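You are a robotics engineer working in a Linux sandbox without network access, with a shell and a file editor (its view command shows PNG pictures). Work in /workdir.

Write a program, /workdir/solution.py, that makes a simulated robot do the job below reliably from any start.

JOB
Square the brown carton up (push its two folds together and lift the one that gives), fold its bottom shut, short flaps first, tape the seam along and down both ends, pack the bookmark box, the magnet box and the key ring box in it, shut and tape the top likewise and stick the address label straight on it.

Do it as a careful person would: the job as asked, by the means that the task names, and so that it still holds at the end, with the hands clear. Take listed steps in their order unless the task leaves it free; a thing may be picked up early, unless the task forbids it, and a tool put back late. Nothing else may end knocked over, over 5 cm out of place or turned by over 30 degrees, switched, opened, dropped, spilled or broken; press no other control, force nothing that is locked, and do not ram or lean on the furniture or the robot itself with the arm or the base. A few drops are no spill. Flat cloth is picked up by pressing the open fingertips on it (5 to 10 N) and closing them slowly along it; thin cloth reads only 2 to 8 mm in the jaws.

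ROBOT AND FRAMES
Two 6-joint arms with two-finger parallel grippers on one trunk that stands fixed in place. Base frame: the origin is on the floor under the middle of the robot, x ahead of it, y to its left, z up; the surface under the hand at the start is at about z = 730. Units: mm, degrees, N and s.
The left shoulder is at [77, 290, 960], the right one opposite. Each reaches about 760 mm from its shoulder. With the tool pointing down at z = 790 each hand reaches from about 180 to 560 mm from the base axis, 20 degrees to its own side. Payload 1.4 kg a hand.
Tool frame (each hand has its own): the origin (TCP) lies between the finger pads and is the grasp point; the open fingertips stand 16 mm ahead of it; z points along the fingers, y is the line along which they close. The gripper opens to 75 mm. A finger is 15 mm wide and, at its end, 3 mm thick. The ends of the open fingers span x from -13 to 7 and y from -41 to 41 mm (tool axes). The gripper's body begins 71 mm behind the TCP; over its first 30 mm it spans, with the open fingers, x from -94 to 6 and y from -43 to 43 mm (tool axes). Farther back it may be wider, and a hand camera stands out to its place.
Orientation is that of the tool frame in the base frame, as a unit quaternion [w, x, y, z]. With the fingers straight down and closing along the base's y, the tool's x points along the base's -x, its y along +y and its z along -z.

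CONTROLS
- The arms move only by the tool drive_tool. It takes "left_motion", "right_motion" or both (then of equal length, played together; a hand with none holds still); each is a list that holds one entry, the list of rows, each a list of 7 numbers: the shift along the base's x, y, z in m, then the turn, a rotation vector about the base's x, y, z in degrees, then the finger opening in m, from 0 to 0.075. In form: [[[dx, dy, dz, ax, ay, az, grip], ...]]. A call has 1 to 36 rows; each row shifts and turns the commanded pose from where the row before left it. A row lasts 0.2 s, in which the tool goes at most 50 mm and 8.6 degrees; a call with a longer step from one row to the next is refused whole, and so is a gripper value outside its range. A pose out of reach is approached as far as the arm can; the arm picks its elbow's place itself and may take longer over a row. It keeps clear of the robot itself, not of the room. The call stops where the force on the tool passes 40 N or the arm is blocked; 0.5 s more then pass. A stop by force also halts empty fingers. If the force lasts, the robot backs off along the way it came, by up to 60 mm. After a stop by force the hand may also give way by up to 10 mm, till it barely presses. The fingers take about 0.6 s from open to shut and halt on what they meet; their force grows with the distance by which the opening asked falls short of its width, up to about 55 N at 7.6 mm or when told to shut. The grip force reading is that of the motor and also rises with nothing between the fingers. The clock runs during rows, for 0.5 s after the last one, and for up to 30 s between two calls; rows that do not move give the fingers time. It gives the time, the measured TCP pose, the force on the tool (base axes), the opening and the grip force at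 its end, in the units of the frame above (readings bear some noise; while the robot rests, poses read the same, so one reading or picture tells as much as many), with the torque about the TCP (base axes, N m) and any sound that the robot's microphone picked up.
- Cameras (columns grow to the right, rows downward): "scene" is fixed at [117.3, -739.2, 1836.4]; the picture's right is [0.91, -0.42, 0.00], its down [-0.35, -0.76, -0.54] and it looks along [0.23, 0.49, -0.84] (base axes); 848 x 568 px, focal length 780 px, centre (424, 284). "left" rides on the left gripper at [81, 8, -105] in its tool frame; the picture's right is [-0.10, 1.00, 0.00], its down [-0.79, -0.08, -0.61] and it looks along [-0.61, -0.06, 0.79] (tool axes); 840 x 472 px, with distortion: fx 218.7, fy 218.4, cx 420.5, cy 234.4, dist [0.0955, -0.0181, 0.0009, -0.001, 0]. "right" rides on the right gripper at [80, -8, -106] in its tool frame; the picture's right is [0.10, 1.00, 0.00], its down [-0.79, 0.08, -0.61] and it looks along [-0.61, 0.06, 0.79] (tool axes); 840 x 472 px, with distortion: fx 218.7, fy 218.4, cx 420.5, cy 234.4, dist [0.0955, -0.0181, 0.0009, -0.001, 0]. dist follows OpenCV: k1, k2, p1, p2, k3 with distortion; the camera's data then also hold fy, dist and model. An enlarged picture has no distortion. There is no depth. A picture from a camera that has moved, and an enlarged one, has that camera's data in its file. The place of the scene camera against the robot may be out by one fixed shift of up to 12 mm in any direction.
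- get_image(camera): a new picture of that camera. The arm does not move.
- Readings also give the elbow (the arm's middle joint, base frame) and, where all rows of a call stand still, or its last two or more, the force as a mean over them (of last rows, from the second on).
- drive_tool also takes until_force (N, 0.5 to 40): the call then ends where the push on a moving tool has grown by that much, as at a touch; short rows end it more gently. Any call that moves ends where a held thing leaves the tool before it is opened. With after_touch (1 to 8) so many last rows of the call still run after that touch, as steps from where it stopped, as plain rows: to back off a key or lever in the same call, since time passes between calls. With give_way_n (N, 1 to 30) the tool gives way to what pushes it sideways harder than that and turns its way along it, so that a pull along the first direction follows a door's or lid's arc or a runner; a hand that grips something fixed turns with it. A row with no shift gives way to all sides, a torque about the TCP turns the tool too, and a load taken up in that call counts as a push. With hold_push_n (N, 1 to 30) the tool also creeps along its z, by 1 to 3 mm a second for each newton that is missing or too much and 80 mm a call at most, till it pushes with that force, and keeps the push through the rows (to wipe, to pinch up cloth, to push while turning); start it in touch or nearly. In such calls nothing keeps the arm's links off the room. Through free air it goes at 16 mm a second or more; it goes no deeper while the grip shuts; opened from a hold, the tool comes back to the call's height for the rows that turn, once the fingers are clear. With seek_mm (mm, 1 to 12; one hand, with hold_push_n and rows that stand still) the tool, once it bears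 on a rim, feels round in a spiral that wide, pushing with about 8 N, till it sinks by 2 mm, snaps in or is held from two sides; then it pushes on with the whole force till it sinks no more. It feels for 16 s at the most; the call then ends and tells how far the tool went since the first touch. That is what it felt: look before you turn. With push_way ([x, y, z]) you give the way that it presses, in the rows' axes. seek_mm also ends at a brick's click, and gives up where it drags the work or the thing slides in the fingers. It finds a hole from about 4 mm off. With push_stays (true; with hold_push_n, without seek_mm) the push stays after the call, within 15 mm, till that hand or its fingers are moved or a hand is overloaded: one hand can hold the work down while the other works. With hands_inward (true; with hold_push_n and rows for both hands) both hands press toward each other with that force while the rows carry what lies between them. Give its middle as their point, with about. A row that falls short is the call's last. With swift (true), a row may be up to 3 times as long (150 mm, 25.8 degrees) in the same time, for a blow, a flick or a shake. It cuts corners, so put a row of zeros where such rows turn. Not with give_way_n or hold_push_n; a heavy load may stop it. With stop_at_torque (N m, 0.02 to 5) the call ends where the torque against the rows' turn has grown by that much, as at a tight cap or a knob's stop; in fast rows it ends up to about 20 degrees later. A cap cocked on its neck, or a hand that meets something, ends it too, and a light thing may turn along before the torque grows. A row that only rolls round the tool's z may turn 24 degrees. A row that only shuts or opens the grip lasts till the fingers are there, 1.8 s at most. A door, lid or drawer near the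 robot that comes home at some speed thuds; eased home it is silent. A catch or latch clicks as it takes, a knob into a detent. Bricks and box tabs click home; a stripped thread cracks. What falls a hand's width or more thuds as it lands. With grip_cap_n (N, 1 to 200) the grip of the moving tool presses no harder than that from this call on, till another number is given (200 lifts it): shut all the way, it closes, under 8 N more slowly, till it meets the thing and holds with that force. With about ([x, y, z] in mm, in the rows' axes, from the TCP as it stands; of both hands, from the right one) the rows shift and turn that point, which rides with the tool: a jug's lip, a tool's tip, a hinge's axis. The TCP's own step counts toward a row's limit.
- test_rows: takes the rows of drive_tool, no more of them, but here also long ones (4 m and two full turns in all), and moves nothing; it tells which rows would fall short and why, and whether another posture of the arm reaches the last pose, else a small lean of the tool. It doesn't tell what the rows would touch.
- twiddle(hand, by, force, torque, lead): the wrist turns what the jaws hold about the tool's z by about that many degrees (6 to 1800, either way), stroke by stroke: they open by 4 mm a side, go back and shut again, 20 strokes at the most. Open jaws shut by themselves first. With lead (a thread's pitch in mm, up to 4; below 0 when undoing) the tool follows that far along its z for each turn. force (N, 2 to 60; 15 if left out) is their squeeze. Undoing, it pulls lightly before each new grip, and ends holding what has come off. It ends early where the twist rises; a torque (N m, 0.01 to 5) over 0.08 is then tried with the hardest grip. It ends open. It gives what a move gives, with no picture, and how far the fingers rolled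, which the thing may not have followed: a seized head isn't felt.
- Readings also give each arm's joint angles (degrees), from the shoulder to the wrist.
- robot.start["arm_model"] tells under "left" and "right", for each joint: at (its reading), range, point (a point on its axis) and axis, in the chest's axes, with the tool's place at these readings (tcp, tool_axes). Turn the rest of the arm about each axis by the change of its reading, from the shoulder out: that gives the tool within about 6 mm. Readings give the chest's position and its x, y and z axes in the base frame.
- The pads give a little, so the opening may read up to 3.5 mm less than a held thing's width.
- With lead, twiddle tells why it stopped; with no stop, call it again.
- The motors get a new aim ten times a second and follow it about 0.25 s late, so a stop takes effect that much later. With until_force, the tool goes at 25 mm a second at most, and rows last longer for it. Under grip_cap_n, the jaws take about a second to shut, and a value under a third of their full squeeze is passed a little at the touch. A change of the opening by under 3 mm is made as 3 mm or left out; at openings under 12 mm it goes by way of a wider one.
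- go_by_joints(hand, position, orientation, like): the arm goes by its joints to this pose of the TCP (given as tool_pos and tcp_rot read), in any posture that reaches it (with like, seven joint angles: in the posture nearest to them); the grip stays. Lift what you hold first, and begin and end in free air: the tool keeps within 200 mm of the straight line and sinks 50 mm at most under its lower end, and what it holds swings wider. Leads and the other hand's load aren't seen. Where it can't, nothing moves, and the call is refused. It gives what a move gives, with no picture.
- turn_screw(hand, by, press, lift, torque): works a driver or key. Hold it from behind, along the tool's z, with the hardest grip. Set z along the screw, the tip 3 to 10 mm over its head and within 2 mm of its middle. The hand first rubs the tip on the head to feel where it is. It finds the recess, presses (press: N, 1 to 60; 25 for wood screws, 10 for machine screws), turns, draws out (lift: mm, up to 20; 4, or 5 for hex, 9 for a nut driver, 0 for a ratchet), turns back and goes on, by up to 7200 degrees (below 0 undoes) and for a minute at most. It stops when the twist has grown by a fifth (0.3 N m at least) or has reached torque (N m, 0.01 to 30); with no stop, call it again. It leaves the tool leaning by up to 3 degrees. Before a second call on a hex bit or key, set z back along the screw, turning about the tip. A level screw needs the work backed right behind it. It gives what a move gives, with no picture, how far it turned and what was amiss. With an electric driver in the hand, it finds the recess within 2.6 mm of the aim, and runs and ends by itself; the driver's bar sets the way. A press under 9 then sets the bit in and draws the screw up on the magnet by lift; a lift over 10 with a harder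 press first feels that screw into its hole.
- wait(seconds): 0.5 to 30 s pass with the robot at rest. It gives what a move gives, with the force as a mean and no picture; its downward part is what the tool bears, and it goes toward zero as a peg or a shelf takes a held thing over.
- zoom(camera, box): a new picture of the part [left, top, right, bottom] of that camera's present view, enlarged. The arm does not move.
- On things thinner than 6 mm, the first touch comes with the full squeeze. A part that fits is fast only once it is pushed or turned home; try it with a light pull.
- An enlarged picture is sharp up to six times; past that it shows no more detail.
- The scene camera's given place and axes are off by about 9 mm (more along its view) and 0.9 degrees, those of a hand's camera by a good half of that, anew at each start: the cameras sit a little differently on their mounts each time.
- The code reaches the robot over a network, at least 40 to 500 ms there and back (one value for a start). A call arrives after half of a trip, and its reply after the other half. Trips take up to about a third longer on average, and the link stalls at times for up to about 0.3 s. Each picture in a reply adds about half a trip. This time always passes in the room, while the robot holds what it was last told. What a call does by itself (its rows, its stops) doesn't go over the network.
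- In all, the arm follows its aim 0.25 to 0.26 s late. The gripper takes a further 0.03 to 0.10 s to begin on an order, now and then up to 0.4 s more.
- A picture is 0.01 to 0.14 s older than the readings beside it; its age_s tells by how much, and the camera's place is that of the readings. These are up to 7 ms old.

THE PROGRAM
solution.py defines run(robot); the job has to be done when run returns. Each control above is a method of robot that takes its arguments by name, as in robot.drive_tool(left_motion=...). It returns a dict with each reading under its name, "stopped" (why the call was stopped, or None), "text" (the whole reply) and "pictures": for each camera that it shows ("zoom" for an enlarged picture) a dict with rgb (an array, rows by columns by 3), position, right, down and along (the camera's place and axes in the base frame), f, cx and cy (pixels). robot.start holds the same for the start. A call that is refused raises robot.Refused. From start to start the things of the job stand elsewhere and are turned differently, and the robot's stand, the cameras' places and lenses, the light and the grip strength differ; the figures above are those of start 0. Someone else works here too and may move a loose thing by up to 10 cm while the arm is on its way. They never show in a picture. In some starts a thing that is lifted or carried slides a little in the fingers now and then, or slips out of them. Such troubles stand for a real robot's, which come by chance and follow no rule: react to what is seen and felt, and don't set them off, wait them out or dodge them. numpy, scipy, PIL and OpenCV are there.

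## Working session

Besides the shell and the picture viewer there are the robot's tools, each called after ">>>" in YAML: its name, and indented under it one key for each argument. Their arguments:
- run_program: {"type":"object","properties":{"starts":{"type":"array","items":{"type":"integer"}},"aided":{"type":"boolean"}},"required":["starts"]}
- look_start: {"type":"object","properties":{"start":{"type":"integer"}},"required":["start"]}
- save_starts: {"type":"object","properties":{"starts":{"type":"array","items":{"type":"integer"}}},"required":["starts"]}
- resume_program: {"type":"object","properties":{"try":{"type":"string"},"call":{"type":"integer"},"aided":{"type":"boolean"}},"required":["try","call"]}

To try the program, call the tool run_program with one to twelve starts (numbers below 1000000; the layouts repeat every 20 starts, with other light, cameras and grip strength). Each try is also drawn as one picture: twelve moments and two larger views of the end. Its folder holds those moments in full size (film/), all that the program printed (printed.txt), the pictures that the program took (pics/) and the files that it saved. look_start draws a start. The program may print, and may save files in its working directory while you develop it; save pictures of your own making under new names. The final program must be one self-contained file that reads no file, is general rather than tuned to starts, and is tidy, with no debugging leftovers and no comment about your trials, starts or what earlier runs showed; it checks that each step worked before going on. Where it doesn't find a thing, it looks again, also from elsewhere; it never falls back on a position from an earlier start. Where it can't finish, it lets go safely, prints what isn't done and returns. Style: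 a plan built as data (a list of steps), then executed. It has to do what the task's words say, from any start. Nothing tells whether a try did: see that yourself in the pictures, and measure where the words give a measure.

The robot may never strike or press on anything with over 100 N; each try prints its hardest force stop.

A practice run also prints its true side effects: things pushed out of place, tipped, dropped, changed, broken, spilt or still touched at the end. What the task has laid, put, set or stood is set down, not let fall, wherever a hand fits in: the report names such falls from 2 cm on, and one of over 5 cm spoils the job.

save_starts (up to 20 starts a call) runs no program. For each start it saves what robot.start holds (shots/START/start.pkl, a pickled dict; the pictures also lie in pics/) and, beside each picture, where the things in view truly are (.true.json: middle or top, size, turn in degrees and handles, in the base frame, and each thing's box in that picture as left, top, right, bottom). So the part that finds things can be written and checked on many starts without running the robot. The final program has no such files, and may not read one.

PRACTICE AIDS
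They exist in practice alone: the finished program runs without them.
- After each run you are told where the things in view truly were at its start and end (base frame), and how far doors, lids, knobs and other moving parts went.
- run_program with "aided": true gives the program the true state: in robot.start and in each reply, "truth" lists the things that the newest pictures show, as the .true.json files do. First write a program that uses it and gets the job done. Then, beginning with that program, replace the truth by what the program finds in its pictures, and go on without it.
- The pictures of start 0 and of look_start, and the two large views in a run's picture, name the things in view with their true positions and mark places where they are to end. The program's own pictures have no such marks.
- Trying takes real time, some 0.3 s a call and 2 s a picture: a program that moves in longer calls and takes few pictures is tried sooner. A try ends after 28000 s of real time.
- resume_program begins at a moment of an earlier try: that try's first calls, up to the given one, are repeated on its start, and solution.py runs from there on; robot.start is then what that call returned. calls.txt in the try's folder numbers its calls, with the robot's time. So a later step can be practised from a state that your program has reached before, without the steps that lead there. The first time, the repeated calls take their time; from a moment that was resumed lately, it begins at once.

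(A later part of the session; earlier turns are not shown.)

View /workdir/w/a.png

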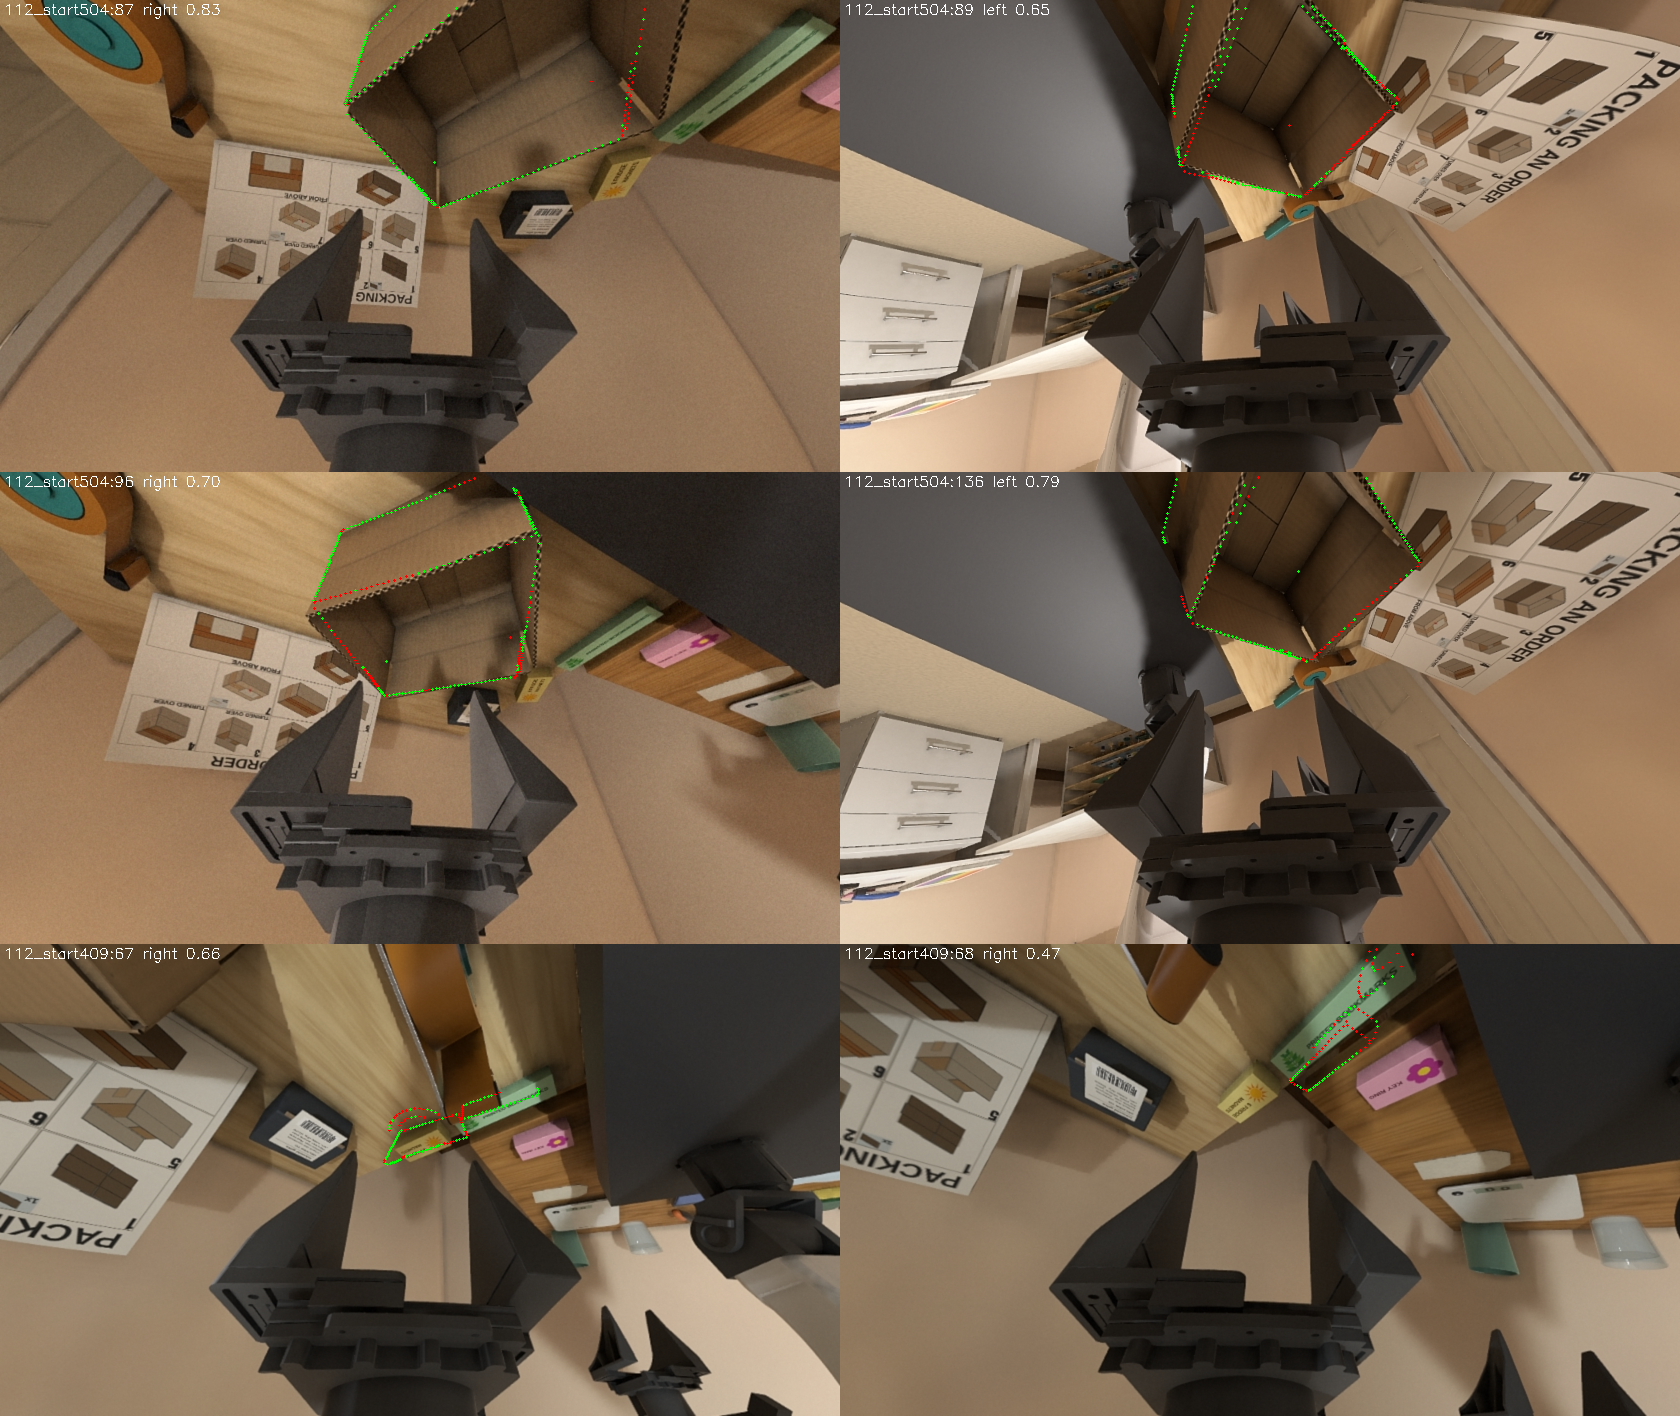

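```bash
cd /workdir/dev; W=150 ./T 112_start409 8 | sed -n '63,88p'; grep -n "^#3[3-9][0-9] \|^#4[0-2][0-9] " ../runs/112_start409/log.txt | grep " c\[" | cut -c1-170;  cat ../fin/j_tape.py | sed -n '1,158p'
```

```text
  see tape p71 m0.77/981 [257,-77,778] y85 err[-3,6,-1] 0.7 
  see carton p72 m0.49/2304 [429,-27,861] y25 err[35,93,0]~91 sh82 fl[52,81,91,75] REJECTED
  see carton p73 m0.42/3360 [461,-15,861] y12 err[42,97,0]~91 sh87 fl[90,90,90,90] REJECTED
  see carton p74 m0.43/4320 [467,-23,861] y8 err[26,134,0]~105 sh87 fl[90,90,90,90] REJECTED
  see carton p75 m0.39/5264 [466,-23,861] y8 err[26,135,0]~105 sh86 fl[90,90,90,90] REJECTED
  see carton p76 m0.42/6592 [448,-23,861] y18 err[27,139,0]~105 sh88 fl[90,90,90,90] REJECTED
  see carton p77 m0.46/6288 [508,-207,861] y51 err[34,41,0]~81 sh86 fl[90,90,90,90] REJECTED
  see carton p78 m0.37/7664 [448,-23,861] y18 err[27,139,0]~105 sh88 fl[90,90,90,90] REJECTED
  see carton p79 m0.37/7664 [448,-23,861] y18 err[27,139,0]~105 sh88 fl[90,90,90,90] REJECTED
PRINT Trying to tape the bottom: the carton can't be found.
#365 free_hands:3529 
#366 back_off/m R[290,-564,1004] F[-1,1,0] g75 
  see carton p80 m0.51/1824 [508,-209,861] y51 err[34,39,0]~80 sh85 fl[90,90,90,90] REJECTED
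  see carton p81 m0.49/2800 [509,-210,861] y51 err[34,38,0]~81 sh86 fl[90,90,90,90] REJECTED
  see carton p82 m0.50/3888 [508,-209,861] y51 err[34,39,0]~81 sh86 fl[90,90,90,90] REJECTED
  see carton p83 m0.46/4576 [507,-209,861] y51 err[33,40,0]~80 sh86 fl[90,90,90,90] REJECTED
  see carton p84 m0.47/6480 [508,-209,861] y51 err[33,40,0]~80 sh86 fl[90,90,90,90] REJECTED
  see carton p85 m0.48/7600 [507,-208,861] y51 err[33,40,0]~81 sh86 fl[90,90,90,90] REJECTED
  see carton p86 m0.45/8432 [508,-208,861] y50 err[34,40,0]~81 sh87 fl[90,90,90,90] REJECTED
  see carton p87 m0.45/8432 [508,-208,861] y50 err[34,40,0]~81 sh87 fl[90,90,90,90] REJECTED
PRINT Trying to tape the bottom: the carton can't be found.
#388 free_hands:3529 
#389 back_off/m R[288,-561,1022] F[-1,2,-2] g75 
  see carton p88 m0.50/2144 [431,-30,861] y25 err[22,137,0]~105 sh82 fl[52,83,63,81] REJECTED
  see carton p89 m0.44/2704 [421,-31,861] y19 err[2,132,0]~105 sh88 fl[90,90,90,90] REJECTED
  see carton p90 m0.39/4512 [493,-175,861] y11 err[25,17,0]~74 sh86 fl[51,89,51,89] REJECTED
325:#336 put_back:1967/t R[341,37,1154] F[-1,-2,-1] g0 c[417,-218,861] w88 b:90,90,90,90 t:0,0,-1,-0 >> heard: thud stopped in row 4 (right hand): the held thing left the
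329:#339 view_from:1703/t R[291,-26,973] F[0,1,1] g75 c[417,-218,861] w88 b:90,90,90,90 t:0,0,-1,1
337:#347 view_from:1703/t R[338,-166,987] F[1,1,0] g75 c[417,-218,861] w88 b:90,91,90,90 t:0,0,-1,1
343:#353 view_from:1703/t R[490,-132,1019] F[0,0,1] g75 c[438,-288,861] w88 b:90,91,90,90 t:0,0,-1,1
349:#359 view_from:1703/t R[480,-280,1011] F[-1,0,0] g75 c[438,-288,861] w88 b:90,91,90,90 t:0,1,0,1


# ---------------------------------------------------------------- taping

GUN_UPRIGHT = rz(-90) @ np.array([[0, 1, 0], [0, 0, -1], [-1, 0, 0]])
GUN_IN_HAND = Gun(vec(0, 0, 0), np.eye(3)).seen_from(gun_aim(Gun(vec(0, 0, 0), np.eye(3)), WORKING_GRASP))
Stop = namedtuple("Stop", "along height pitch against force", defaults=(None, 0.0))
Stop.__doc__ = "A place of the gun's roller along the seam and over the top, the gun's pitch, and what it bears on."
RIGHT_END, TOP, LEFT_END = (0, 1, 0), (0, 0, -1), (0, -1, 0)
BESIDE = Stop(-200, 30, 5)
SET_ON = [Stop(-165, -30, 5), Stop(-150, -45, 2), Stop(-135, -45, 2)]
UP_THE_END = [Stop(-128, -45, 2, RIGHT_END), *(Stop(-125, height, 2, RIGHT_END, 7) for height in (-45, -27, -10))]
OVER_THE_EDGE = [Stop(-125, height, min(5 + 2 * height, 28), RIGHT_END, 3.5) for height in range(0, 31, 5)]
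FIRST_HALF = [Stop(along, 11.5, pitch, TOP, 7) for along, pitch in ((-85, 28), (-55, 21), (-25, 14), (2, 10))]
SECOND_HALF = [Stop(along, 11.5, pitch, TOP, 7) for along, pitch in ((30, 17), (58, 28), (82, 39), (100, 48))]
DOWN_THE_END = [Stop(116, 11.5, 50, TOP, 5), Stop(138, 11.5, 50, TOP, 4), Stop(138, -2, 50), Stop(135, -14, 50),
                *(Stop(125, height, 50, LEFT_END, 5 - 0.085 * height) for height in (-14, -28, -40, -47)),
                Stop(140, -45, 50, LEFT_END)]
TEAR_OFF = [Stop(along, -42, pitch) for along, pitch in
            ((160, 45), (175, 35), (190, 25), (200, 20), (210, 15), (220, 10), (230, 10), (240, 10))] + [Stop(240, 40, 10)]


def roller_aim(held, carton, stop):
    """The aim that brings the gun, as it lies in the hand, to a stop."""
    rotation = carton.rotation @ GUN_UPRIGHT @ rz(stop.pitch)
    gun = Gun(carton.at(0, stop.along, 52.7 + stop.height) - rotation @ GUN_ROLLER, rotation)
    return replace(held.aim_for(gun), at=held.at(*GUN_ROLLER), push=stop.force * carton.rotation @ (stop.against or NO_PUSH))


def anchor(carton, along, up=0, out=0):
    """The left fingertips on the far flap, where they keep the carton from sliding, or above it."""
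    aim = tip_at(carton.at(56 + 55 * out, along + (30 - along) * out, 55.7 + up), carton.rotation @ leaning(-120, 60))
    return aim if up else aim.pushing(carton.rotation @ (0, 1.5, -18))


def best_anchor(job, held, carton, floor=-math.inf):
    """How far along the carton the left hand leaves room for the right to tape the left end, and the margin."""
    def score(along, low):
        moments = [{LEFT: anchor(carton, along, up), RIGHT: roller_aim(held, carton, DOWN_THE_END[k]), "cargo": {RIGHT: held}}
                   for up, k in ((0, 1), (0, 3), (70, -1))]
        return job.rig.ease(moments, [CARTON, GUN], max(low, floor))
    return best((-15, 20, 60), score, 18)


def taping_moments(carton):
    stops = (BESIDE, SET_ON[1], UP_THE_END[-1], SECOND_HALF[-1], *TEAR_OFF[-2:])
    return ([{RIGHT: roller_aim(GUN_IN_HAND, carton, stop), "cargo": {RIGHT: GUN_IN_HAND}} for stop in stops]
            + [{LEFT: aim} for aim in (near_press(carton, 90, 5), anchor(carton, 0, 37, 1))])


def taping_ease(job, carton, floor):
    least = carton_ease(job, long_moments(carton), between(job.carton, carton, 2), floor)
    if least > floor:
        least = min(least, job.rig.ease(taping_moments(carton), [CARTON, GUN], floor))
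    return min(least, best_anchor(job, GUN_IN_HAND, carton, floor)[1]) if least > floor else least


def taping_place(job):
    spots = nearest_first(both_ways(15, 3) + [-60, -70, -80], both_ways(20, 3) + [-80, -100], both_ways(5, 2) + [-15, -20])
    return choose((job.carton.placed(vec(410 + x, -100 + y, 0), 46 + yaw) for x, y, yaw in spots),
                  partial(taping_ease, job), "tape the carton", enough=16)


def roll(job, stops, steady=None):
    """Takes the gun through the stops, at each making up for what it is off, except against the carton.

    If the left hand steadies the carton at the given aim, it takes up half of the push on the left end.
    """
    arm = job.rig[RIGHT]
    for stop in stops:
        step = {RIGHT: roller_aim(arm.cargo, job.carton, stop)}
        if steady is not None and stop.against == LEFT_END:
            step[LEFT] = steady.pushing(steady.push - step[RIGHT].push / 2)
        job.rig.move(step, speed=8, turn=4)
        if norm(arm.here().point - arm.aim.point) > 28:
            raise Trouble("the tape gun has caught on something")
        arm.correct(0.7, job.carton.rotation @ (stop.against or NO_PUSH))


def climb(job):
    """Raises the roller, which bears on the right end, until it rolls over the edge onto the top."""
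    arm = job.rig[RIGHT]
    for stop in OVER_THE_EDGE:
        job.rig.move({RIGHT: roller_aim(arm.cargo, job.carton, stop)}, speed=6, turn=3)
        if (arm.here().point - arm.aim.point) @ job.carton.rotation[:, 1] > 14:
            return
    raise Trouble("the tape gun's roller does not get over the edge")


def lay_tape(job):
    """Runs one strip up the right end, along the seam and down the left end, and tears it off."""
    rig, carton = job.rig, job.carton
    steady = partial(anchor, carton, best_anchor(job, rig[RIGHT].cargo, carton)[0])
    job.holding = False
    rig.move({LEFT: rig[LEFT].aim.pushing(carton.rotation @ (0, -2, -15))})
    rig.heard.clear()
    roll(job, SET_ON + UP_THE_END)
    climb(job)
    roll(job, FIRST_HALF)
    if "rip" not in rig.heard:
        roll(job, [Stop(-10, 35, 12), Stop(-90, 50, 20)])
        job.holding = True
        raise Trouble("no tape is heard to come off the roll")
    job.carton = replace(carton.folded(**dict.fromkeys(SIDES, 90)), taped=True)
    clear = rig[LEFT].aim.moved(carton.rotation @ (6, 4, 25))
    rig.move({LEFT: rig[LEFT].aim.up(0)}, speed=4, loose=True)
    rig.move({LEFT: clear}, {LEFT: clear.moved(carton.rotation @ (64, 16, 20))}, {LEFT: steady(37, 1)}, loose=True)
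    roll(job, SECOND_HALF)
    rig.move({LEFT: steady(27)}, {LEFT: steady(3)})
    rig.move({LEFT: steady()}, speed=5)
    roll(job, DOWN_THE_END, steady())
    rig.move({LEFT: steady(70)})
    job.park(LEFT)
    job.sealed = "snap" not in rig.heard
    roll(job, TEAR_OFF)


def view_ends(job):
    """Looks at the carton from both ends of its seam, and gives the two views."""
    carton, views = job.carton, []
    for hand, eye, target in ((LEFT, (-20, 240, 220), (0, 90, 20)), (RIGHT, (-160, -250, 130), (60, -150, 0))):
        job.park(OTHER[hand])
        views.append(job.view_from(hand, carton.at(*eye), carton.at(*target)))
    if not job.accept(CARTON, locate(carton, views, job.screens(CARTON), {"x": 21, "y": 21, "yaw": 12}, ["shear"])):
        job.find(CARTON, RIGHT, afresh=True)
        if displacement(carton, job.carton) > 30:
            raise Moved("the carton has moved")
    return views


def hold_flaps(job):
    """Brings the left hand back onto the long flaps, whether a faulty strip keeps them down or not."""
    view_ends(job)
    if not job.carton.taped:
        return fold_longs(job)
    bring_in_reach(job, taping_place(job), taping_moments)
    job.park(RIGHT)
    job.rig.travel({LEFT: near_press(job.carton, 90, 80)})
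    job.rig.move({LEFT: near_press(job.carton, 90, 20)})
    job.rig.settle(LEFT)
    job.rig.move({LEFT: near_press(job.carton, 90, 4)}, {LEFT: near_press(job.carton, 90, 4, 12)}, speed=4)
    job.holding = True


def tape(job):
    rig = job.rig
    if not job.sealed:
        if not job.holding:
            hold_flaps(job)
        ready_gun(job)
        pick_gun(job, WORKING_GRASP)
        rig.move({RIGHT: rig[RIGHT].aim.up(80)}, speed=15)
        rig.travel({RIGHT: roller_aim(rig[RIGHT].cargo, job.carton, BESIDE)}, speed=30)
        rig.settle(RIGHT)
        job.sight_load(RIGHT, HANDS)
        lay_tape(job)
        put_back(job, RIGHT)
```

```bash
cd /workdir/dev; sed -n '/^Fit = /,/^def locate/p' ../fin/e_find.py; python3 sf.py 112_start409:72 112_start409:73 112_start409:77 112_start409:80
```

```text
Fit = namedtuple("Fit", "thing match seen")
Fit.__doc__ = "A fitted thing, the share of its visible edges that the views bear out, and their length (mm)."


def edge_samples(thing, spacing=None):
    """For points along the thing's sharp edges: which edge each lies on, and how far along it."""
    edges = np.array(thing.edges())
    counts = np.maximum(1, np.round(np.linalg.norm(edges[:, 1] - edges[:, 0], axis=1) / (spacing or thing.spacing)))
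    counts = counts.astype(int) * thing.sharp()
    return np.repeat(np.arange(len(edges)), counts), np.concatenate([(np.arange(n) + 0.5) / max(n, 1) for n in counts])


def edge_points(thing, samples):
    edges = np.array(thing.edges())[samples[0]] @ thing.rotation.T + thing.centre
    return edges[:, 0] + (edges[:, 1] - edges[:, 0]) * samples[1][:, None], unit(edges[:, 1] - edges[:, 0])


def hidden(eye, points, blocks):
    """Which points lie behind one of the blocks."""
    if not blocks:
        return np.zeros(len(points), bool)
    solids = stacked(blocks)
    start = (eye - solids.centre)[:, None] @ solids.rotation
    way = unit(points - eye) @ solids.rotation + 1e-9
    half = np.maximum(solids.half - 1.5, 0.1)[:, None]
    a, b = (-half - start) / way, (half - start) / way
    entry, leave = np.minimum(a, b).max(-1), np.maximum(a, b).min(-1)
    return ((entry < leave) & (entry > 0) & (entry < np.linalg.norm(points - eye, axis=1) - 2.5)).any(0)


def in_picture(view, points, tangents):
    """Pixels of edge points, the edges' normals there, and pixels per mm along them."""
    pixels = view.pixels(points)
    along = view.pixels(points + tangents) - pixels + 1e-9
    return pixels, unit(along)[:, ::-1] * (1, -1), np.linalg.norm(along, axis=1)


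def rough_fits(thing, views, others, spans, keep=4):
    """Tries all poses and shapes within the spans, coarsely. Gives the best few that differ."""
    def steps(name, step):
        return step * np.arange(-(spans.get(name, 0) // step), spans.get(name, 0) // step + 1)

    size = np.linalg.norm(np.reshape(thing.edges(), (-1, 3)), axis=1).max()
    shifts = np.array([(x, y, 0) for x in steps("x", 7) for y in steps("y", 7)], "f4")
    names = [name for name in spans if name not in ("x", "y")]
    results = []
    for amounts in itertools.product(*(steps(name, min(6, 600 / size) if name == "yaw" else 6) for name in names)):
        shape = thing
        for name, amount in zip(names, amounts):
            shape = shape.varied(name, amount)
        points, tangents = edge_points(shape, edge_samples(shape, 1.6 * shape.spacing))
        screens, score = shape.screens(), np.zeros(len(shifts))
        for view in views:
            plain = ~hidden(view.centre, points, screens + (others if len(shifts) < 200 else []))
            normals = in_picture(view, points[plain], tangents[plain])[1]
            directions = np.round(np.degrees(np.arctan2(normals[:, 1], normals[:, 0])) / 22.5).astype(int) % 8
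            moved = points[plain].astype("f4") + shifts[:, None]
            pixels = view.pixels(moved)
            shown = view.shows(moved, pixels)
            cell = np.where(shown[..., None], pixels / 2 + 0.5, 0).astype(int)
            score += ((view.edge_maps[directions, cell[..., 1], cell[..., 0]].astype("f4") - 0.4) * shown).sum(1)
        results += [(score[i], replace(shape, centre=shape.centre + shifts[i])) for i in np.argsort(-score)[:12]]
    chosen, samples = [], edge_samples(thing, 4 * thing.spacing)
    for _, shape in sorted(results, key=lambda result: -result[0]):
        points = edge_points(shape, samples)[0]
        if all(np.linalg.norm(points - other, axis=1).max() > 17 for _, other in chosen):
            chosen.append((shape, points))
            if len(chosen) == keep:
                break
    return [shape for shape, _ in chosen]


def edge_offsets(view, pixels, normals, reach):
    """How far along its normal the best edge lies from each pixel, and how strong that is."""
    offsets = np.arange(-reach - 0.5, reach + 0.51, 0.5)
    grid = (pixels[:, None] + offsets[:, None] * normals[:, None]).astype("f4")
    sideways_ = (1.5 * normals[:, None, ::-1] * (1, -1)).astype("f4")
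    slopes = (sum(cv2.remap(image, grid + k * sideways_, None, cv2.INTER_LINEAR) / 3 for k in (-1, 0, 1))
              for image in view.slopes)
    strength = edge_strength(*slopes, normals[:, None, :1], normals[:, None, 1:])
    peaks = (strength[:, 1:-1] >= strength[:, :-2]) & (strength[:, 1:-1] >= strength[:, 2:])
    strength = strength[:, 1:-1] * peaks
    pick = (strength * np.exp(-(offsets[1:-1] / reach) ** 2 / 2)).argmax(1)
    return offsets[1:-1][pick], strength[np.arange(len(pick)), pick]


def refine(thing, views, others, names, reaches=(7, 6, 5, 4, 3, 3, 2.5, 2, 2)):
    """Draws the thing's edges onto those in the views, by varying the named values."""
    match = seen = 0
    for reach in reaches:
        samples = edge_samples(thing)
        points, tangents = edge_points(thing, samples)
        moved = [edge_points(thing.varied(name, 0.1), samples)[0] for name in names]
        screens, rows, found = thing.screens() + others, [], []
        for view in views:
            pixels, normals, scale = in_picture(view, points, tangents)
            use = view.shows(points, pixels) & (scale > 0.15) & ~hidden(view.centre, points, screens)
            if use.any():
                slopes = [((view.pixels(p[use]) - pixels[use]) * normals[use]).sum(1) / 0.1 for p in moved]
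                rows.append(np.reshape(slopes, (len(names), use.sum())).T)
                found.append(edge_offsets(view, pixels[use], normals[use], reach))
        if not rows:
            return Fit(thing, 0, 0)
        rows, (offset, strength) = np.vstack(rows), np.hstack(found)
        change = np.zeros(len(names))
        for _ in range(4):
            weight = strength ** 2 / (1 + ((offset - rows @ change) / (0.4 * reach)) ** 2)
            change = np.linalg.solve(rows.T @ (rows * weight[:, None]) + 0.05 * np.eye(len(names)), rows.T @ (weight * offset))
        for name, amount in zip(names, change):
            thing = thing.varied(name, amount)
        match, seen = float(np.mean(np.minimum(strength / 0.45, 1) ** 2)), len(offset) * thing.spacing
    return Fit(thing, match, seen)


def worth(fit):
    return (fit.match - 0.3) * fit.seen if fit.seen else -math.inf


def locate(thing, views, others, spans, free=()):
```

View /workdir/w/a.png

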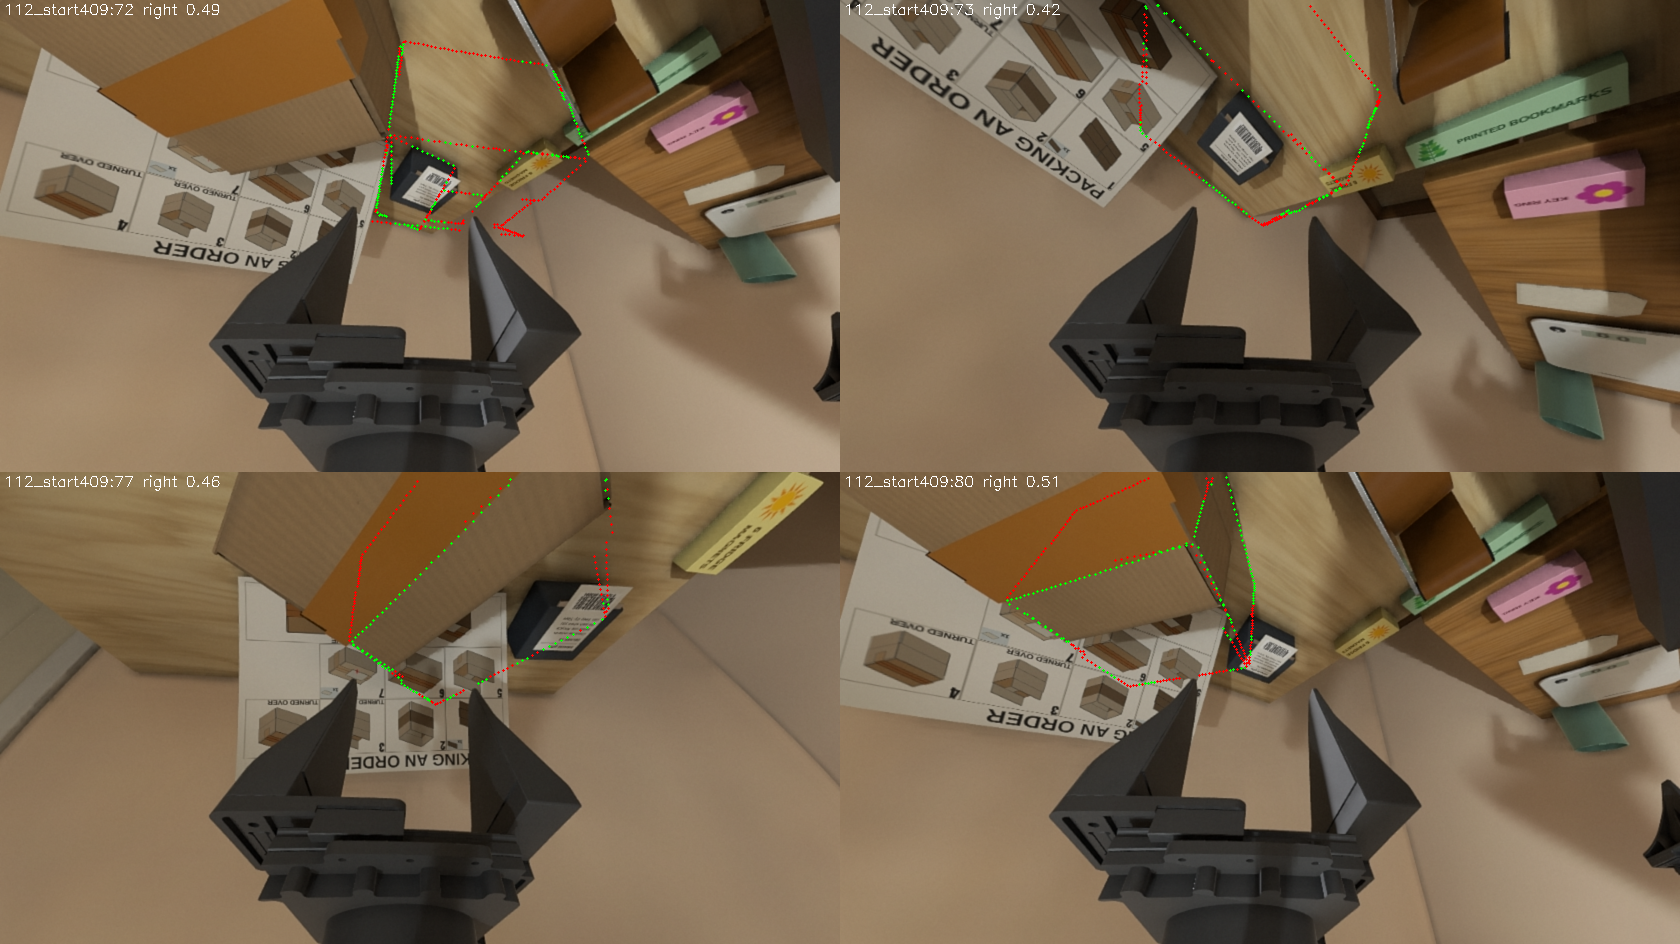

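```bash
cd /workdir/dev; sed -n '325,352p' ../runs/112_start409/log.txt | cut -c1-110; grep -n "class Unknown" -A12 ../fin/d_things.py; sed -n '/^class Carton/,/^    def wall/p' ../fin/d_things.py; sed -n '/^class View/,/def colours/p' ../fin/c_sight.py; grep -n "def outreach" -A5 ../fin/*.py
```

```text
#336 put_back:1967/t R[341,37,1154] F[-1,-2,-1] g0 c[417,-218,861] w88 b:90,90,90,90 t:0,0,-1,-0 >> heard: thu
PRINT Trying to tape the bottom: stopped in row 4 (right hand): the held thing left the tool.
#337 free_hands:3529 
#338 back_off:3521/m R[298,15,1221] F[0,-1,-2] g25 
#339 view_from:1703/t R[291,-26,973] F[0,1,1] g75 c[417,-218,861] w88 b:90,90,90,90 t:0,0,-1,1
  see tape p67 m0.66/882 [359,130,759] y-10 err[99,213,-20] -4.3 REJECTED
#341 view_from:1703/t R[266,113,967] F[0,-2,-2] g75 
  see tape p68 m0.47/1557 [204,169,778] y-163 err[-56,252,-1] 22.8 REJECTED
#343 view_from:1703/t R[297,110,966] F[-2,0,-1] g75 
  see tape p69 m0.52/2376 [190,193,778] y-168 err[-70,276,-1] 18.3 REJECTED
#345 view_from:1703/t R[189,157,1008] F[0,0,1] g75 
  see tape p70 m0.55/3177 [189,194,778] y-168 err[-71,277,-1] 18.0 REJECTED
#347 view_from:1703/t R[338,-166,987] F[1,1,0] g75 c[417,-218,861] w88 b:90,91,90,90 t:0,0,-1,1
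  see tape p71 m0.77/981 [257,-77,778] y85 err[-3,6,-1] 0.7 
#349 view_from:1703/t R[350,-143,1032] F[-1,0,0] g75 
  see carton p72 m0.49/2304 [429,-27,861] y25 err[35,93,0]~91 sh82 fl[52,81,91,75] REJECTED
#351 view_from:1703/t R[350,5,1017] F[-1,-2,-1] g75 
  see carton p73 m0.42/3360 [461,-15,861] y12 err[42,97,0]~91 sh87 fl[90,90,90,90] REJECTED
#353 view_from:1703/t R[490,-132,1019] F[0,0,1] g75 c[438,-288,861] w88 b:90,91,90,90 t:0,0,-1,1
  see carton p74 m0.43/4320 [467,-23,861] y8 err[26,134,0]~105 sh87 fl[90,90,90,90] REJECTED
#355 view_from:1703/t R[410,-42,1091] F[0,1,1] g75 
  see carton p75 m0.39/5264 [466,-23,861] y8 err[26,135,0]~105 sh86 fl[90,90,90,90] REJECTED
#357 view_from:1703/t R[338,-167,989] F[1,0,0] g75 
  see carton p76 m0.42/6592 [448,-23,861] y18 err[27,139,0]~105 sh88 fl[90,90,90,90] REJECTED
#359 view_from:1703/t R[480,-280,1011] F[-1,0,0] g75 c[438,-288,861] w88 b:90,91,90,90 t:0,1,0,1
  see carton p77 m0.46/6288 [508,-207,861] y51 err[34,41,0]~81 sh86 fl[90,90,90,90] REJECTED
#361 view_from:1703/t R[440,-544,1006] F[0,0,0] g75 
  see carton p78 m0.37/7664 [448,-23,861] y18 err[27,139,0]~105 sh88 fl[90,90,90,90] REJECTED
88:class Unknown(Thing):
89-    """The space in which anything may stand before the robot has looked."""
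90-
91-    def parts(self):
92-        return [spanning((100, -900, 600), (1000, 330, 815)), spanning((-400, 330, 600), (1000, 1200, 880)),
93-                block(vec(490, -220, TABLE_Z) + ry(30) @ (60, 0, 150), ry(30), (60, 330, 160))]
94-
95-
96-@dataclass(frozen=True)
97-class Table(Thing):
98-    """Its origin is the near left corner of its top, beside which a higher desk ends. What is farther off gets a wide berth."""
99-    spacing = 30
100-    width = 1010
class Carton(Thing):
    """The carton. Its z points to the end that is worked on, its y to the left along the seam.

    shear is the angle between its walls (90 when square). flaps holds how far the four flaps at
    that end are folded in, under the same for all those at the other end, and taped whether
    the seam at that end is. Flaps that are not among the creased ones stand nearly straight.
    """
    shear: float = 90.0
    flaps: tuple = (0.0, 0.0, 0.0, 0.0)
    under: float = 0.0
    taped: bool = False
    creased: frozenset = frozenset()
    spacing = 16

    @property
    def upright(self):
        return bool(self.rotation[2, 2] > 0.5)

    def flap(self, side):
        return self.flaps[SIDES.index(side)]

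    def folded(self, **angles):
        return replace(self, flaps=tuple(angles.get(side, angle) for side, angle in zip(SIDES, self.flaps)))

    def creasing(self, *sides):
        return replace(self, creased=self.creased.union(sides))

    def sprung(self):
        """The same carton with nothing holding its flaps down."""
        far, near = (angle * (0.57 if angle > 60 else 1) for angle in (self.flap("far"), self.flap("near")))
        shorts = {side: min(self.flap(side), 68 if far < 25 else 89) for side in HANDS}
        return replace(self.folded(far=far, near=near, **shorts), taped=False)

    def varied(self, name, amount):
        if name in SIDES:
            fixed = self.taped or (name == "near" and not self.upright)
            most = 2 if name not in self.creased else 100 if name in HANDS else 91
            return self if fixed else self.folded(**{name: float(np.clip(self.flap(name) + amount, -6, most))})
        if name == "shear":
            return replace(self, shear=self.shear + amount) if self.upright else self.sheared(self.shear + amount)
        return super().varied(name, amount).resting() if name == "pitch" else super().varied(name, amount)

    def resting(self):
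        """The same carton, set down on the table."""
        lowest = (np.reshape(self.edges(), (-1, 3)) @ self.rotation[2]).min()
        return replace(self, centre=at_height(self.centre, TABLE_Z - lowest + 1.7 * (self.under > 45 or not self.upright)))

    def left_fold(self):
        """Of the lying carton: the middle of the fold on its left that lies on the table."""
        return at_height(self.at(0, 110 + 80 * cos_sin(self.shear)[0], 0), TABLE_Z)

    def sheared(self, shear):
        """The lying carton at another shear, with its lower wall where it is."""
        other = replace(self, shear=shear).resting()
        return replace(other, centre=other.centre + self.left_fold() - other.left_fold())

    def turned_about(self):
        """The same carton, seen with its left and right exchanged."""
        return replace(self, rotation=self.rotation @ rz(180), flaps=self.flaps[2:] + self.flaps[:2])

    def wall(self, side):
class View:
    """A hand camera's picture, with the arms as they stood."""

    def __init__(self, rig, hand):
        picture = rig.robot.get_image(camera=hand)["pictures"][hand]
        self.hand, self.rgb = hand, picture["rgb"]
        self.focal, self.middle = vec(picture["f"], picture["fy"]), vec(picture["cx"], picture["cy"])
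        self.distortion = vec(*picture["dist"])
        self.stance = {h: (rig[h].loaded_joints(), rig[h].gap()) for h in HANDS}
        self.place(rig)

    def place(self, rig):
        """Works out where the camera was, and how far each of its rays gets before it meets an arm."""
        self.centre, self.rotation = rig[self.hand].model.camera(self.stance[self.hand][0])
        bulk = np.vstack([balls(h, rig[h].model.links(q + rig[h].model.error(q)), gap) for h, (q, gap) in self.stance.items()])
        local, radius = (bulk[:, :3] - self.centre) @ self.rotation, bulk[:, 3]
        distance = np.linalg.norm(local, axis=1)
        keep = (distance > 2.6 * radius) & (distance > 60)
        local, radius, distance = local[keep], radius[keep] + 4, distance[keep]
        height, width = self.rgb.shape[:2]
        grid = np.stack(np.meshgrid(np.arange(2, width, 4), np.arange(2, height, 4)), -1)
        hit = self.rays(grid).astype("f4") @ unit(local).T.astype("f4") > np.sqrt(1 - (radius / distance) ** 2)
        order = np.argsort(distance)
        self.free_range = np.where(hit.any(-1), distance[order][hit[..., order].argmax(-1)], np.inf)

    def colours(self):
../fin/a_geometry.py:190:def outreach(q):
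../fin/a_geometry.py-191-    """How far the wrist lies ahead of the shoulder's upright axis."""
../fin/a_geometry.py-192-    links = chain(LEFT, q)
../fin/a_geometry.py-193-    return (links.points[4] - links.points[0]) @ links.frames[0][:, 0]
../fin/a_geometry.py-194-
../fin/a_geometry.py-195-
```

```bash
cd /workdir; python3 -c "
import cv2,glob,numpy as np
I=[]
for r in ('112_start409','112_start504','112_start402','112_start415','112_start501','112_start505','110_start417','110_start418'):
    f=glob.glob(f'runs/{r}/pics/000_scene.png')
    if f: I.append(cv2.resize(cv2.imread(f[0]),(424,284),interpolation=cv2.INTER_AREA))
print(len(I)); cv2.imwrite('w/a.png',np.vstack([np.hstack(I[:4]),np.hstack(I[4:])]))"
```

```text
8
```

View /workdir/w/a.png

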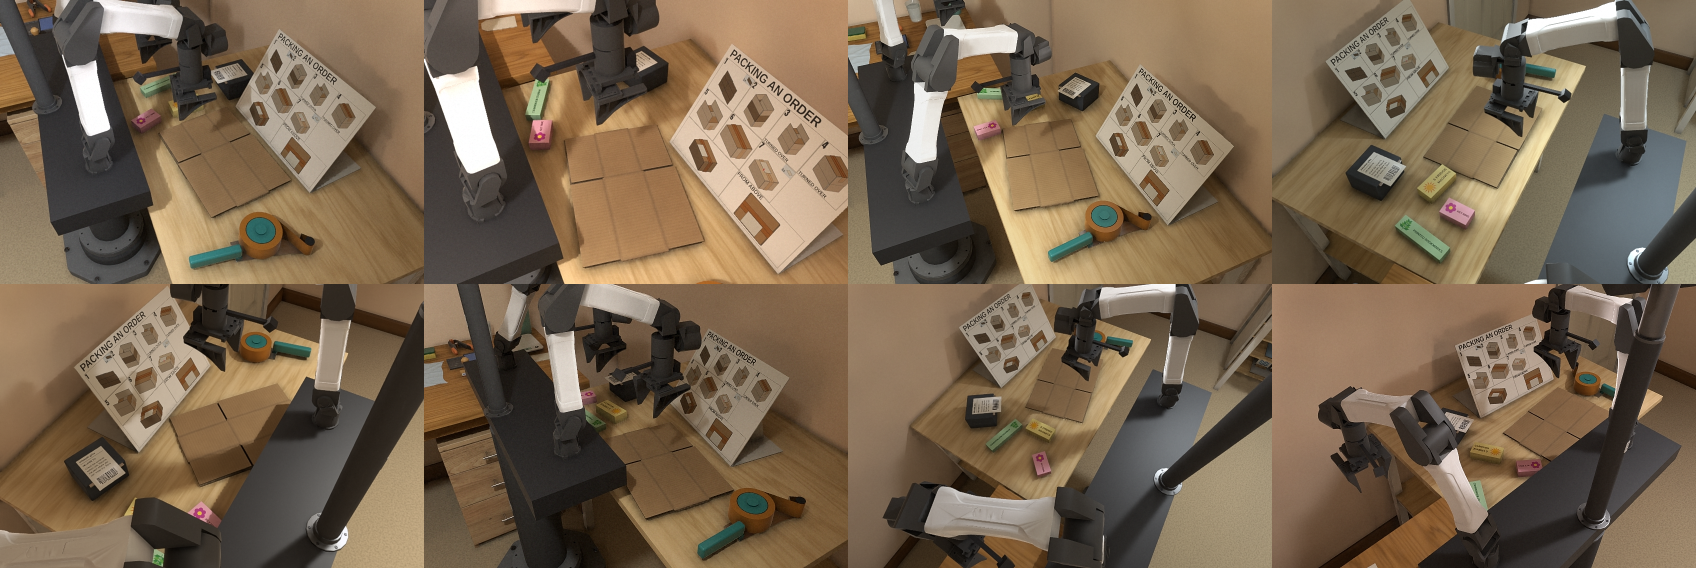

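```bash
cd /workdir/dev; sed -n '1,125p' ../fin/i_fold.py; grep -n "last_seen" ../fin/*.py; sed -n '/^def check_tape/,$p' ../fin/j_tape.py; grep -n "^RAISING" ../fin/*.py
```

```text
# ---------------------------------------------------------------- folding the flaps

SHEAR_PEAK, SHORT_PEAK = 140, 146  # card springs back: so far are the walls and the short flaps bent


def short_pinch(carton, lift=0.0, grip=0.0):
    """Both hands on the short flaps of the upright carton."""
    return {hand: Aim(carton.on_flap(hand, 0, 58, 10 * SIDE[hand]) + lift * UP, leaning(carton.yaw + carton.shear - 90, 30), grip)
            for hand in HANDS}


def over_shorts(carton):
    return {hand: replace(aim.back(50), rotation=ry(-8) @ aim.rotation) for hand, aim in short_pinch(carton, 15, 75.0).items()}


def short_push(carton, angle, lift, up=0):
    """The fingers of both hands on the short flaps. At first their slanting edges bear down too, which steadies the carton."""
    tilt, lean = np.interp(angle, (0, 22, 45, 115, SHORT_PEAK), (8, 19, 30, 30, 22)), np.interp(angle, (22, 60), (20, 12))
    return {hand: tip_at(carton.on_flap(hand, angle, 60, -6 * SIDE[hand], lift) + up * UP,
                         rz(carton.yaw) @ ry(-lean) @ leaning(-90 * SIDE[hand], tilt)) for hand in HANDS}


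def short_moments(carton):
    return [short_push(carton, 0, 40, 45), short_push(carton, 0, 40), short_push(carton, SHORT_PEAK, 3)]


def bent(carton, shear):
    """The carton at another shear, turned so that both hands have an easy reach."""
    return replace(carton, shear=shear).placed(carton.centre, carton.yaw - 0.6 * (shear - 90))


def folding_ease(job, carton, floor):
    moments = [over_shorts(carton), short_pinch(carton), *short_moments(carton)]
    places = [carton] + [bent(carton, SHEAR_PEAK)] * (carton.under < 45)
    return carton_ease(job, moments + [short_pinch(place, 8) for place in places[1:]], places, floor)


def folding_place(job):
    square = replace(job.carton, shear=90.0)
    spots = nearest_first(both_ways(20, 4), both_ways(25, 3), both_ways(8, 2))
    return choose((square.placed(vec(380 + x, -80 + y, 0), yaw) for x, y, yaw in spots),
                  lambda place, floor: folding_ease(job, place, floor), "fold the short flaps", enough=20)


def carry(job, target, peak=None):
    """Takes the upright carton to the target by its short flaps, on the way bending it to a peak shear."""
    rig = job.rig
    bring_in_reach(job, target, lambda carton: [over_shorts(carton), short_pinch(carton)])
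    job.approach(CARTON, over_shorts(job.carton), ["shear", *SIDES])
    rig.settle(*HANDS)
    rig.move(short_pinch(job.carton, 0, 75.0), speed=15)
    rig.grip(HANDS, 0.0)
    way = [job.carton, *between(job.carton, target, 2)]
    if peak:
        way += [bent(target, shear) for shear in (90 + (peak - 90) * share for share in (0.5, 1, 0.5))] + [target]
    rig.move(*(short_pinch(place, 8) for place in way), speed=15)
    rig.move(short_pinch(target), speed=5)
    job.carton = target
    rig.grip(HANDS, 70.0)
    rig.move(over_shorts(target), loose=True)
    if not job.glance(CARTON, HANDS, SIDES, {"shear": 18}):
        job.find(CARTON, LEFT, SIDES, {"shear": 30})


def set_square(job):
    """Sets the upright carton before the robot, bending it until it stays square."""
    peak = SHEAR_PEAK
    for _ in range(3):
        carry(job, folding_place(job), peak)
        if abs(job.carton.shear - 90) < 5:
            return
        peak = SHEAR_PEAK if job.carton.shear < 90 else 165 - job.carton.shear
    raise Trouble("the carton does not stay square")


def fold_shorts(job):
    """Folds both short flaps in, so far that they stay nearly flat."""
    rig, job.sealed = job.rig, False
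    if abs(job.carton.shear - 90) > 8:
        set_square(job)
    bring_in_reach(job, folding_place(job), short_moments)
    job.approach(CARTON, short_push(job.carton, 0, 40, 45), ["shear", *SIDES])
    carton = job.carton = job.carton.creasing(*HANDS)
    rig.settle(*HANDS)
    rig.move(short_push(carton, 0, 40), short_push(carton, 0, 20))
    rig.move(*(short_push(carton, angle, 3) for angle in (10, 22, 35)), speed=8, loose=True)
    job.carton = carton.folded(left=35, right=35)
    if not job.glance(CARTON, HANDS, ["shear", *SIDES]) or abs(job.carton.shear - 90) > 12:
        rig.move(short_push(carton, 0, 40), short_push(carton, 0, 40, 45), loose=True)
        job.carton = carton
        raise Trouble("the carton gives way instead of its flaps")
    rig.move(*(short_push(carton, angle, 3) for angle in np.linspace(45, SHORT_PEAK, 9)), speed=8, loose=True)
    rig.move(short_push(carton, 90, 5), short_push(carton, 70, 5), short_push(carton, 70, 5, 75), speed=10, loose=True)
    job.carton = carton.folded(left=72, right=72)
    if not job.glance(CARTON, HANDS, ["shear", *SIDES]):
        job.find(CARTON, LEFT, ["shear", "far", "near"], {"left": 72, "right": 72})
    if min(map(job.carton.flap, HANDS)) < 55:
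        raise Trouble("the short flaps have not stayed in")


def long_pinch(carton, side, angle, grip=0.0, lift=0.0):
    """The left hand on the left end of a long flap; on the far one it lies low, to pass beside the near one."""
    sign, tilt = (1, 76 if carton.under < 45 else 70) if side == "far" else (-1, 58)
    return Aim(carton.on_flap(side, angle, 58, 88 * sign, lift), carton.rotation @ ry(-sign * angle) @ leaning(-90, tilt), grip)


def far_peak(carton):
    """How far the left hand can take the far flap."""
    return 70 if carton.under < 45 else 62


def shorts_hold(carton, up=0, aside=0):
    """The open right hand with a fingertip on each short flap."""
    middle, back = FLAP / 2 * (cos_sin(carton.flap(RIGHT))[1] - cos_sin(carton.flap(LEFT))[1]), 0.15 * max(0, up - 40)
    return tip_at(carton.at(-35 - back, middle + aside, 42 + up), carton.rotation @ leaning(0, 15 + 0.75 * back), 75.0)


def far_press(carton, angle, lift, force=0.0):
    """The right fingertips on the far flap, near its right end, which leaves room for the left hand."""
    c, s = cos_sin(angle)
    rotation = carton.rotation @ ry(-np.interp(angle, (70, 90), (22, 14))) @ leaning(-90)
    return tip_at(carton.on_flap("far", angle, 56, -80, lift), rotation).pushing(carton.rotation @ (-force * c, 0, -force * s))

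../fin/f_job.py:41:        self.last_seen = None  # the carton, as opposed to where it is taken to be
../fin/f_job.py:132:            return find_carton([last] + [self.last_seen] * (self.last_seen.upright != last.upright), views, others)
../fin/f_job.py:148:            self.last_seen = fit.thing if name == CARTON else self.last_seen
def check_tape(job):
    """Looks at the strip. Where part of it is missing, the seam is taped again."""
    tape(job)
    views = view_ends(job)
    faces = {"top": (TOP, [(0, along, 52.7) for along in range(-96, 97, 6)]),
             **{f"{hand} end": (face, [(0, 113.4 * SIDE[hand], height) for height in range(40, 15, -4)])
                for hand, face in ((LEFT, LEFT_END), (RIGHT, RIGHT_END))}}
    missing = [name for name, face in faces.items() if bare(job.carton, views, *face) > 1]
    if missing or not job.carton.taped:
        job.sealed = False
        raise Trouble(f"tape is missing on the {' and the '.join(missing or ['flaps'])}")
../fin/h_open.py:229:RAISING = ((0, 0, 0), (10, 0, 2), (20, 0, 5), (30, 0, 10), (45, 0, 22), (60, 0.2, 30), (75, 0.6, 30), (90, 1, 20))
```

```bash
cd /workdir/dev; cat > q5.py <<'E'
from off import *
print=builtins.print
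import time
r='112_start409'; d=obj(r,'fit072'); c=d['things'][CARTON]
others=ROBOT_BODY+[b for k,o in d['things'].items() if k not in (CARTON,'table','unknown') for b in o.blocks()]
for pics in ([72],[72,73],[72,73,74],[80,81],[71]):
    V=shots(r,pics)
    for span in (112,250):
        t=time.process_time(); f=locate(c,V,others,{'x':span,'y':span,'yaw':30},['shear']); print(pics,span,f.thing.centre.round(),round(f.thing.yaw),round(f.match,2),f.seen,f'{time.process_time()-t:.1f}s')
r='112_start504'; d=obj(r,'fit086'); c=d['fit'].thing
others=ROBOT_BODY+[b for k,o in d['things'].items() if k not in (CARTON,'table','unknown') for b in o.blocks()]
up=replace(c,rotation=rz(c.yaw)).resting(); print(c.centre,c.yaw,up.centre, c.on_flap('far',0,48,0))
for pics in ([87],[96]):
    V=shots(r,pics)
    for g in (c,up):
      for span in (112,250):
        t=time.process_time(); f=locate(g,V,others,{'x':span,'y':span,'yaw':30},['shear']); print(pics,g.upright,span,f.thing.centre.round(),round(f.thing.yaw),round(f.match,2),f.seen,f'{time.process_time()-t:.1f}s')
E
python3 q5.py
```

```text
[72] 112 [432. -12. 861.] 37 0.48 1600 0.5s
[72] 250 [ 572. -162.  861.] 47 0.49 1712 0.8s
[72, 73] 112 [461. -15. 861.] 12 0.42 3360 0.7s
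[72, 73] 250 [ 650. -195.  861.] 10 0.48 1888 1.5s
[72, 73, 74] 112 [467. -23. 861.] 8 0.43 4320 1.0s
[72, 73, 74] 250 [467. -23. 861.] 8 0.43 4320 2.0s
[80, 81] 112 [ 509. -210.  861.] 51 0.49 2800 0.7s
[80, 81] 250 [ 437. -286.  861.] 51 0.78 1376 1.3s
[71] 112 [ 506. -206.  861.] 51 0.51 1840 0.4s
[71] 250 [ 507. -207.  861.] 51 0.52 1840 0.8s
[ 361.6 -267.7  813.4] -110.40109758069104 [ 361.6 -267.7  782.7] [ 397.7 -175.5  895.1]
[87] False 112 [ 285. -228.  813.] -135 0.83 1072 0.4s
[87] False 250 [ 285. -228.  813.] -135 0.83 1072 0.8s
[87] True 112 [ 296. -200.  783.] -136 0.97 1840 0.4s
[87] True 250 [ 296. -200.  783.] -136 0.97 1840 1.0s
[96] False 112 [ 339. -160.  813.] -134 0.63 1872 0.5s
[96] False 250 [ 380. -108.  813.] -131 0.64 1856 0.8s
[96] True 112 [ 295. -198.  783.] -135 0.94 2320 0.4s
[96] True 250 [ 295. -198.  783.] -135 0.94 2320 1.0s
```

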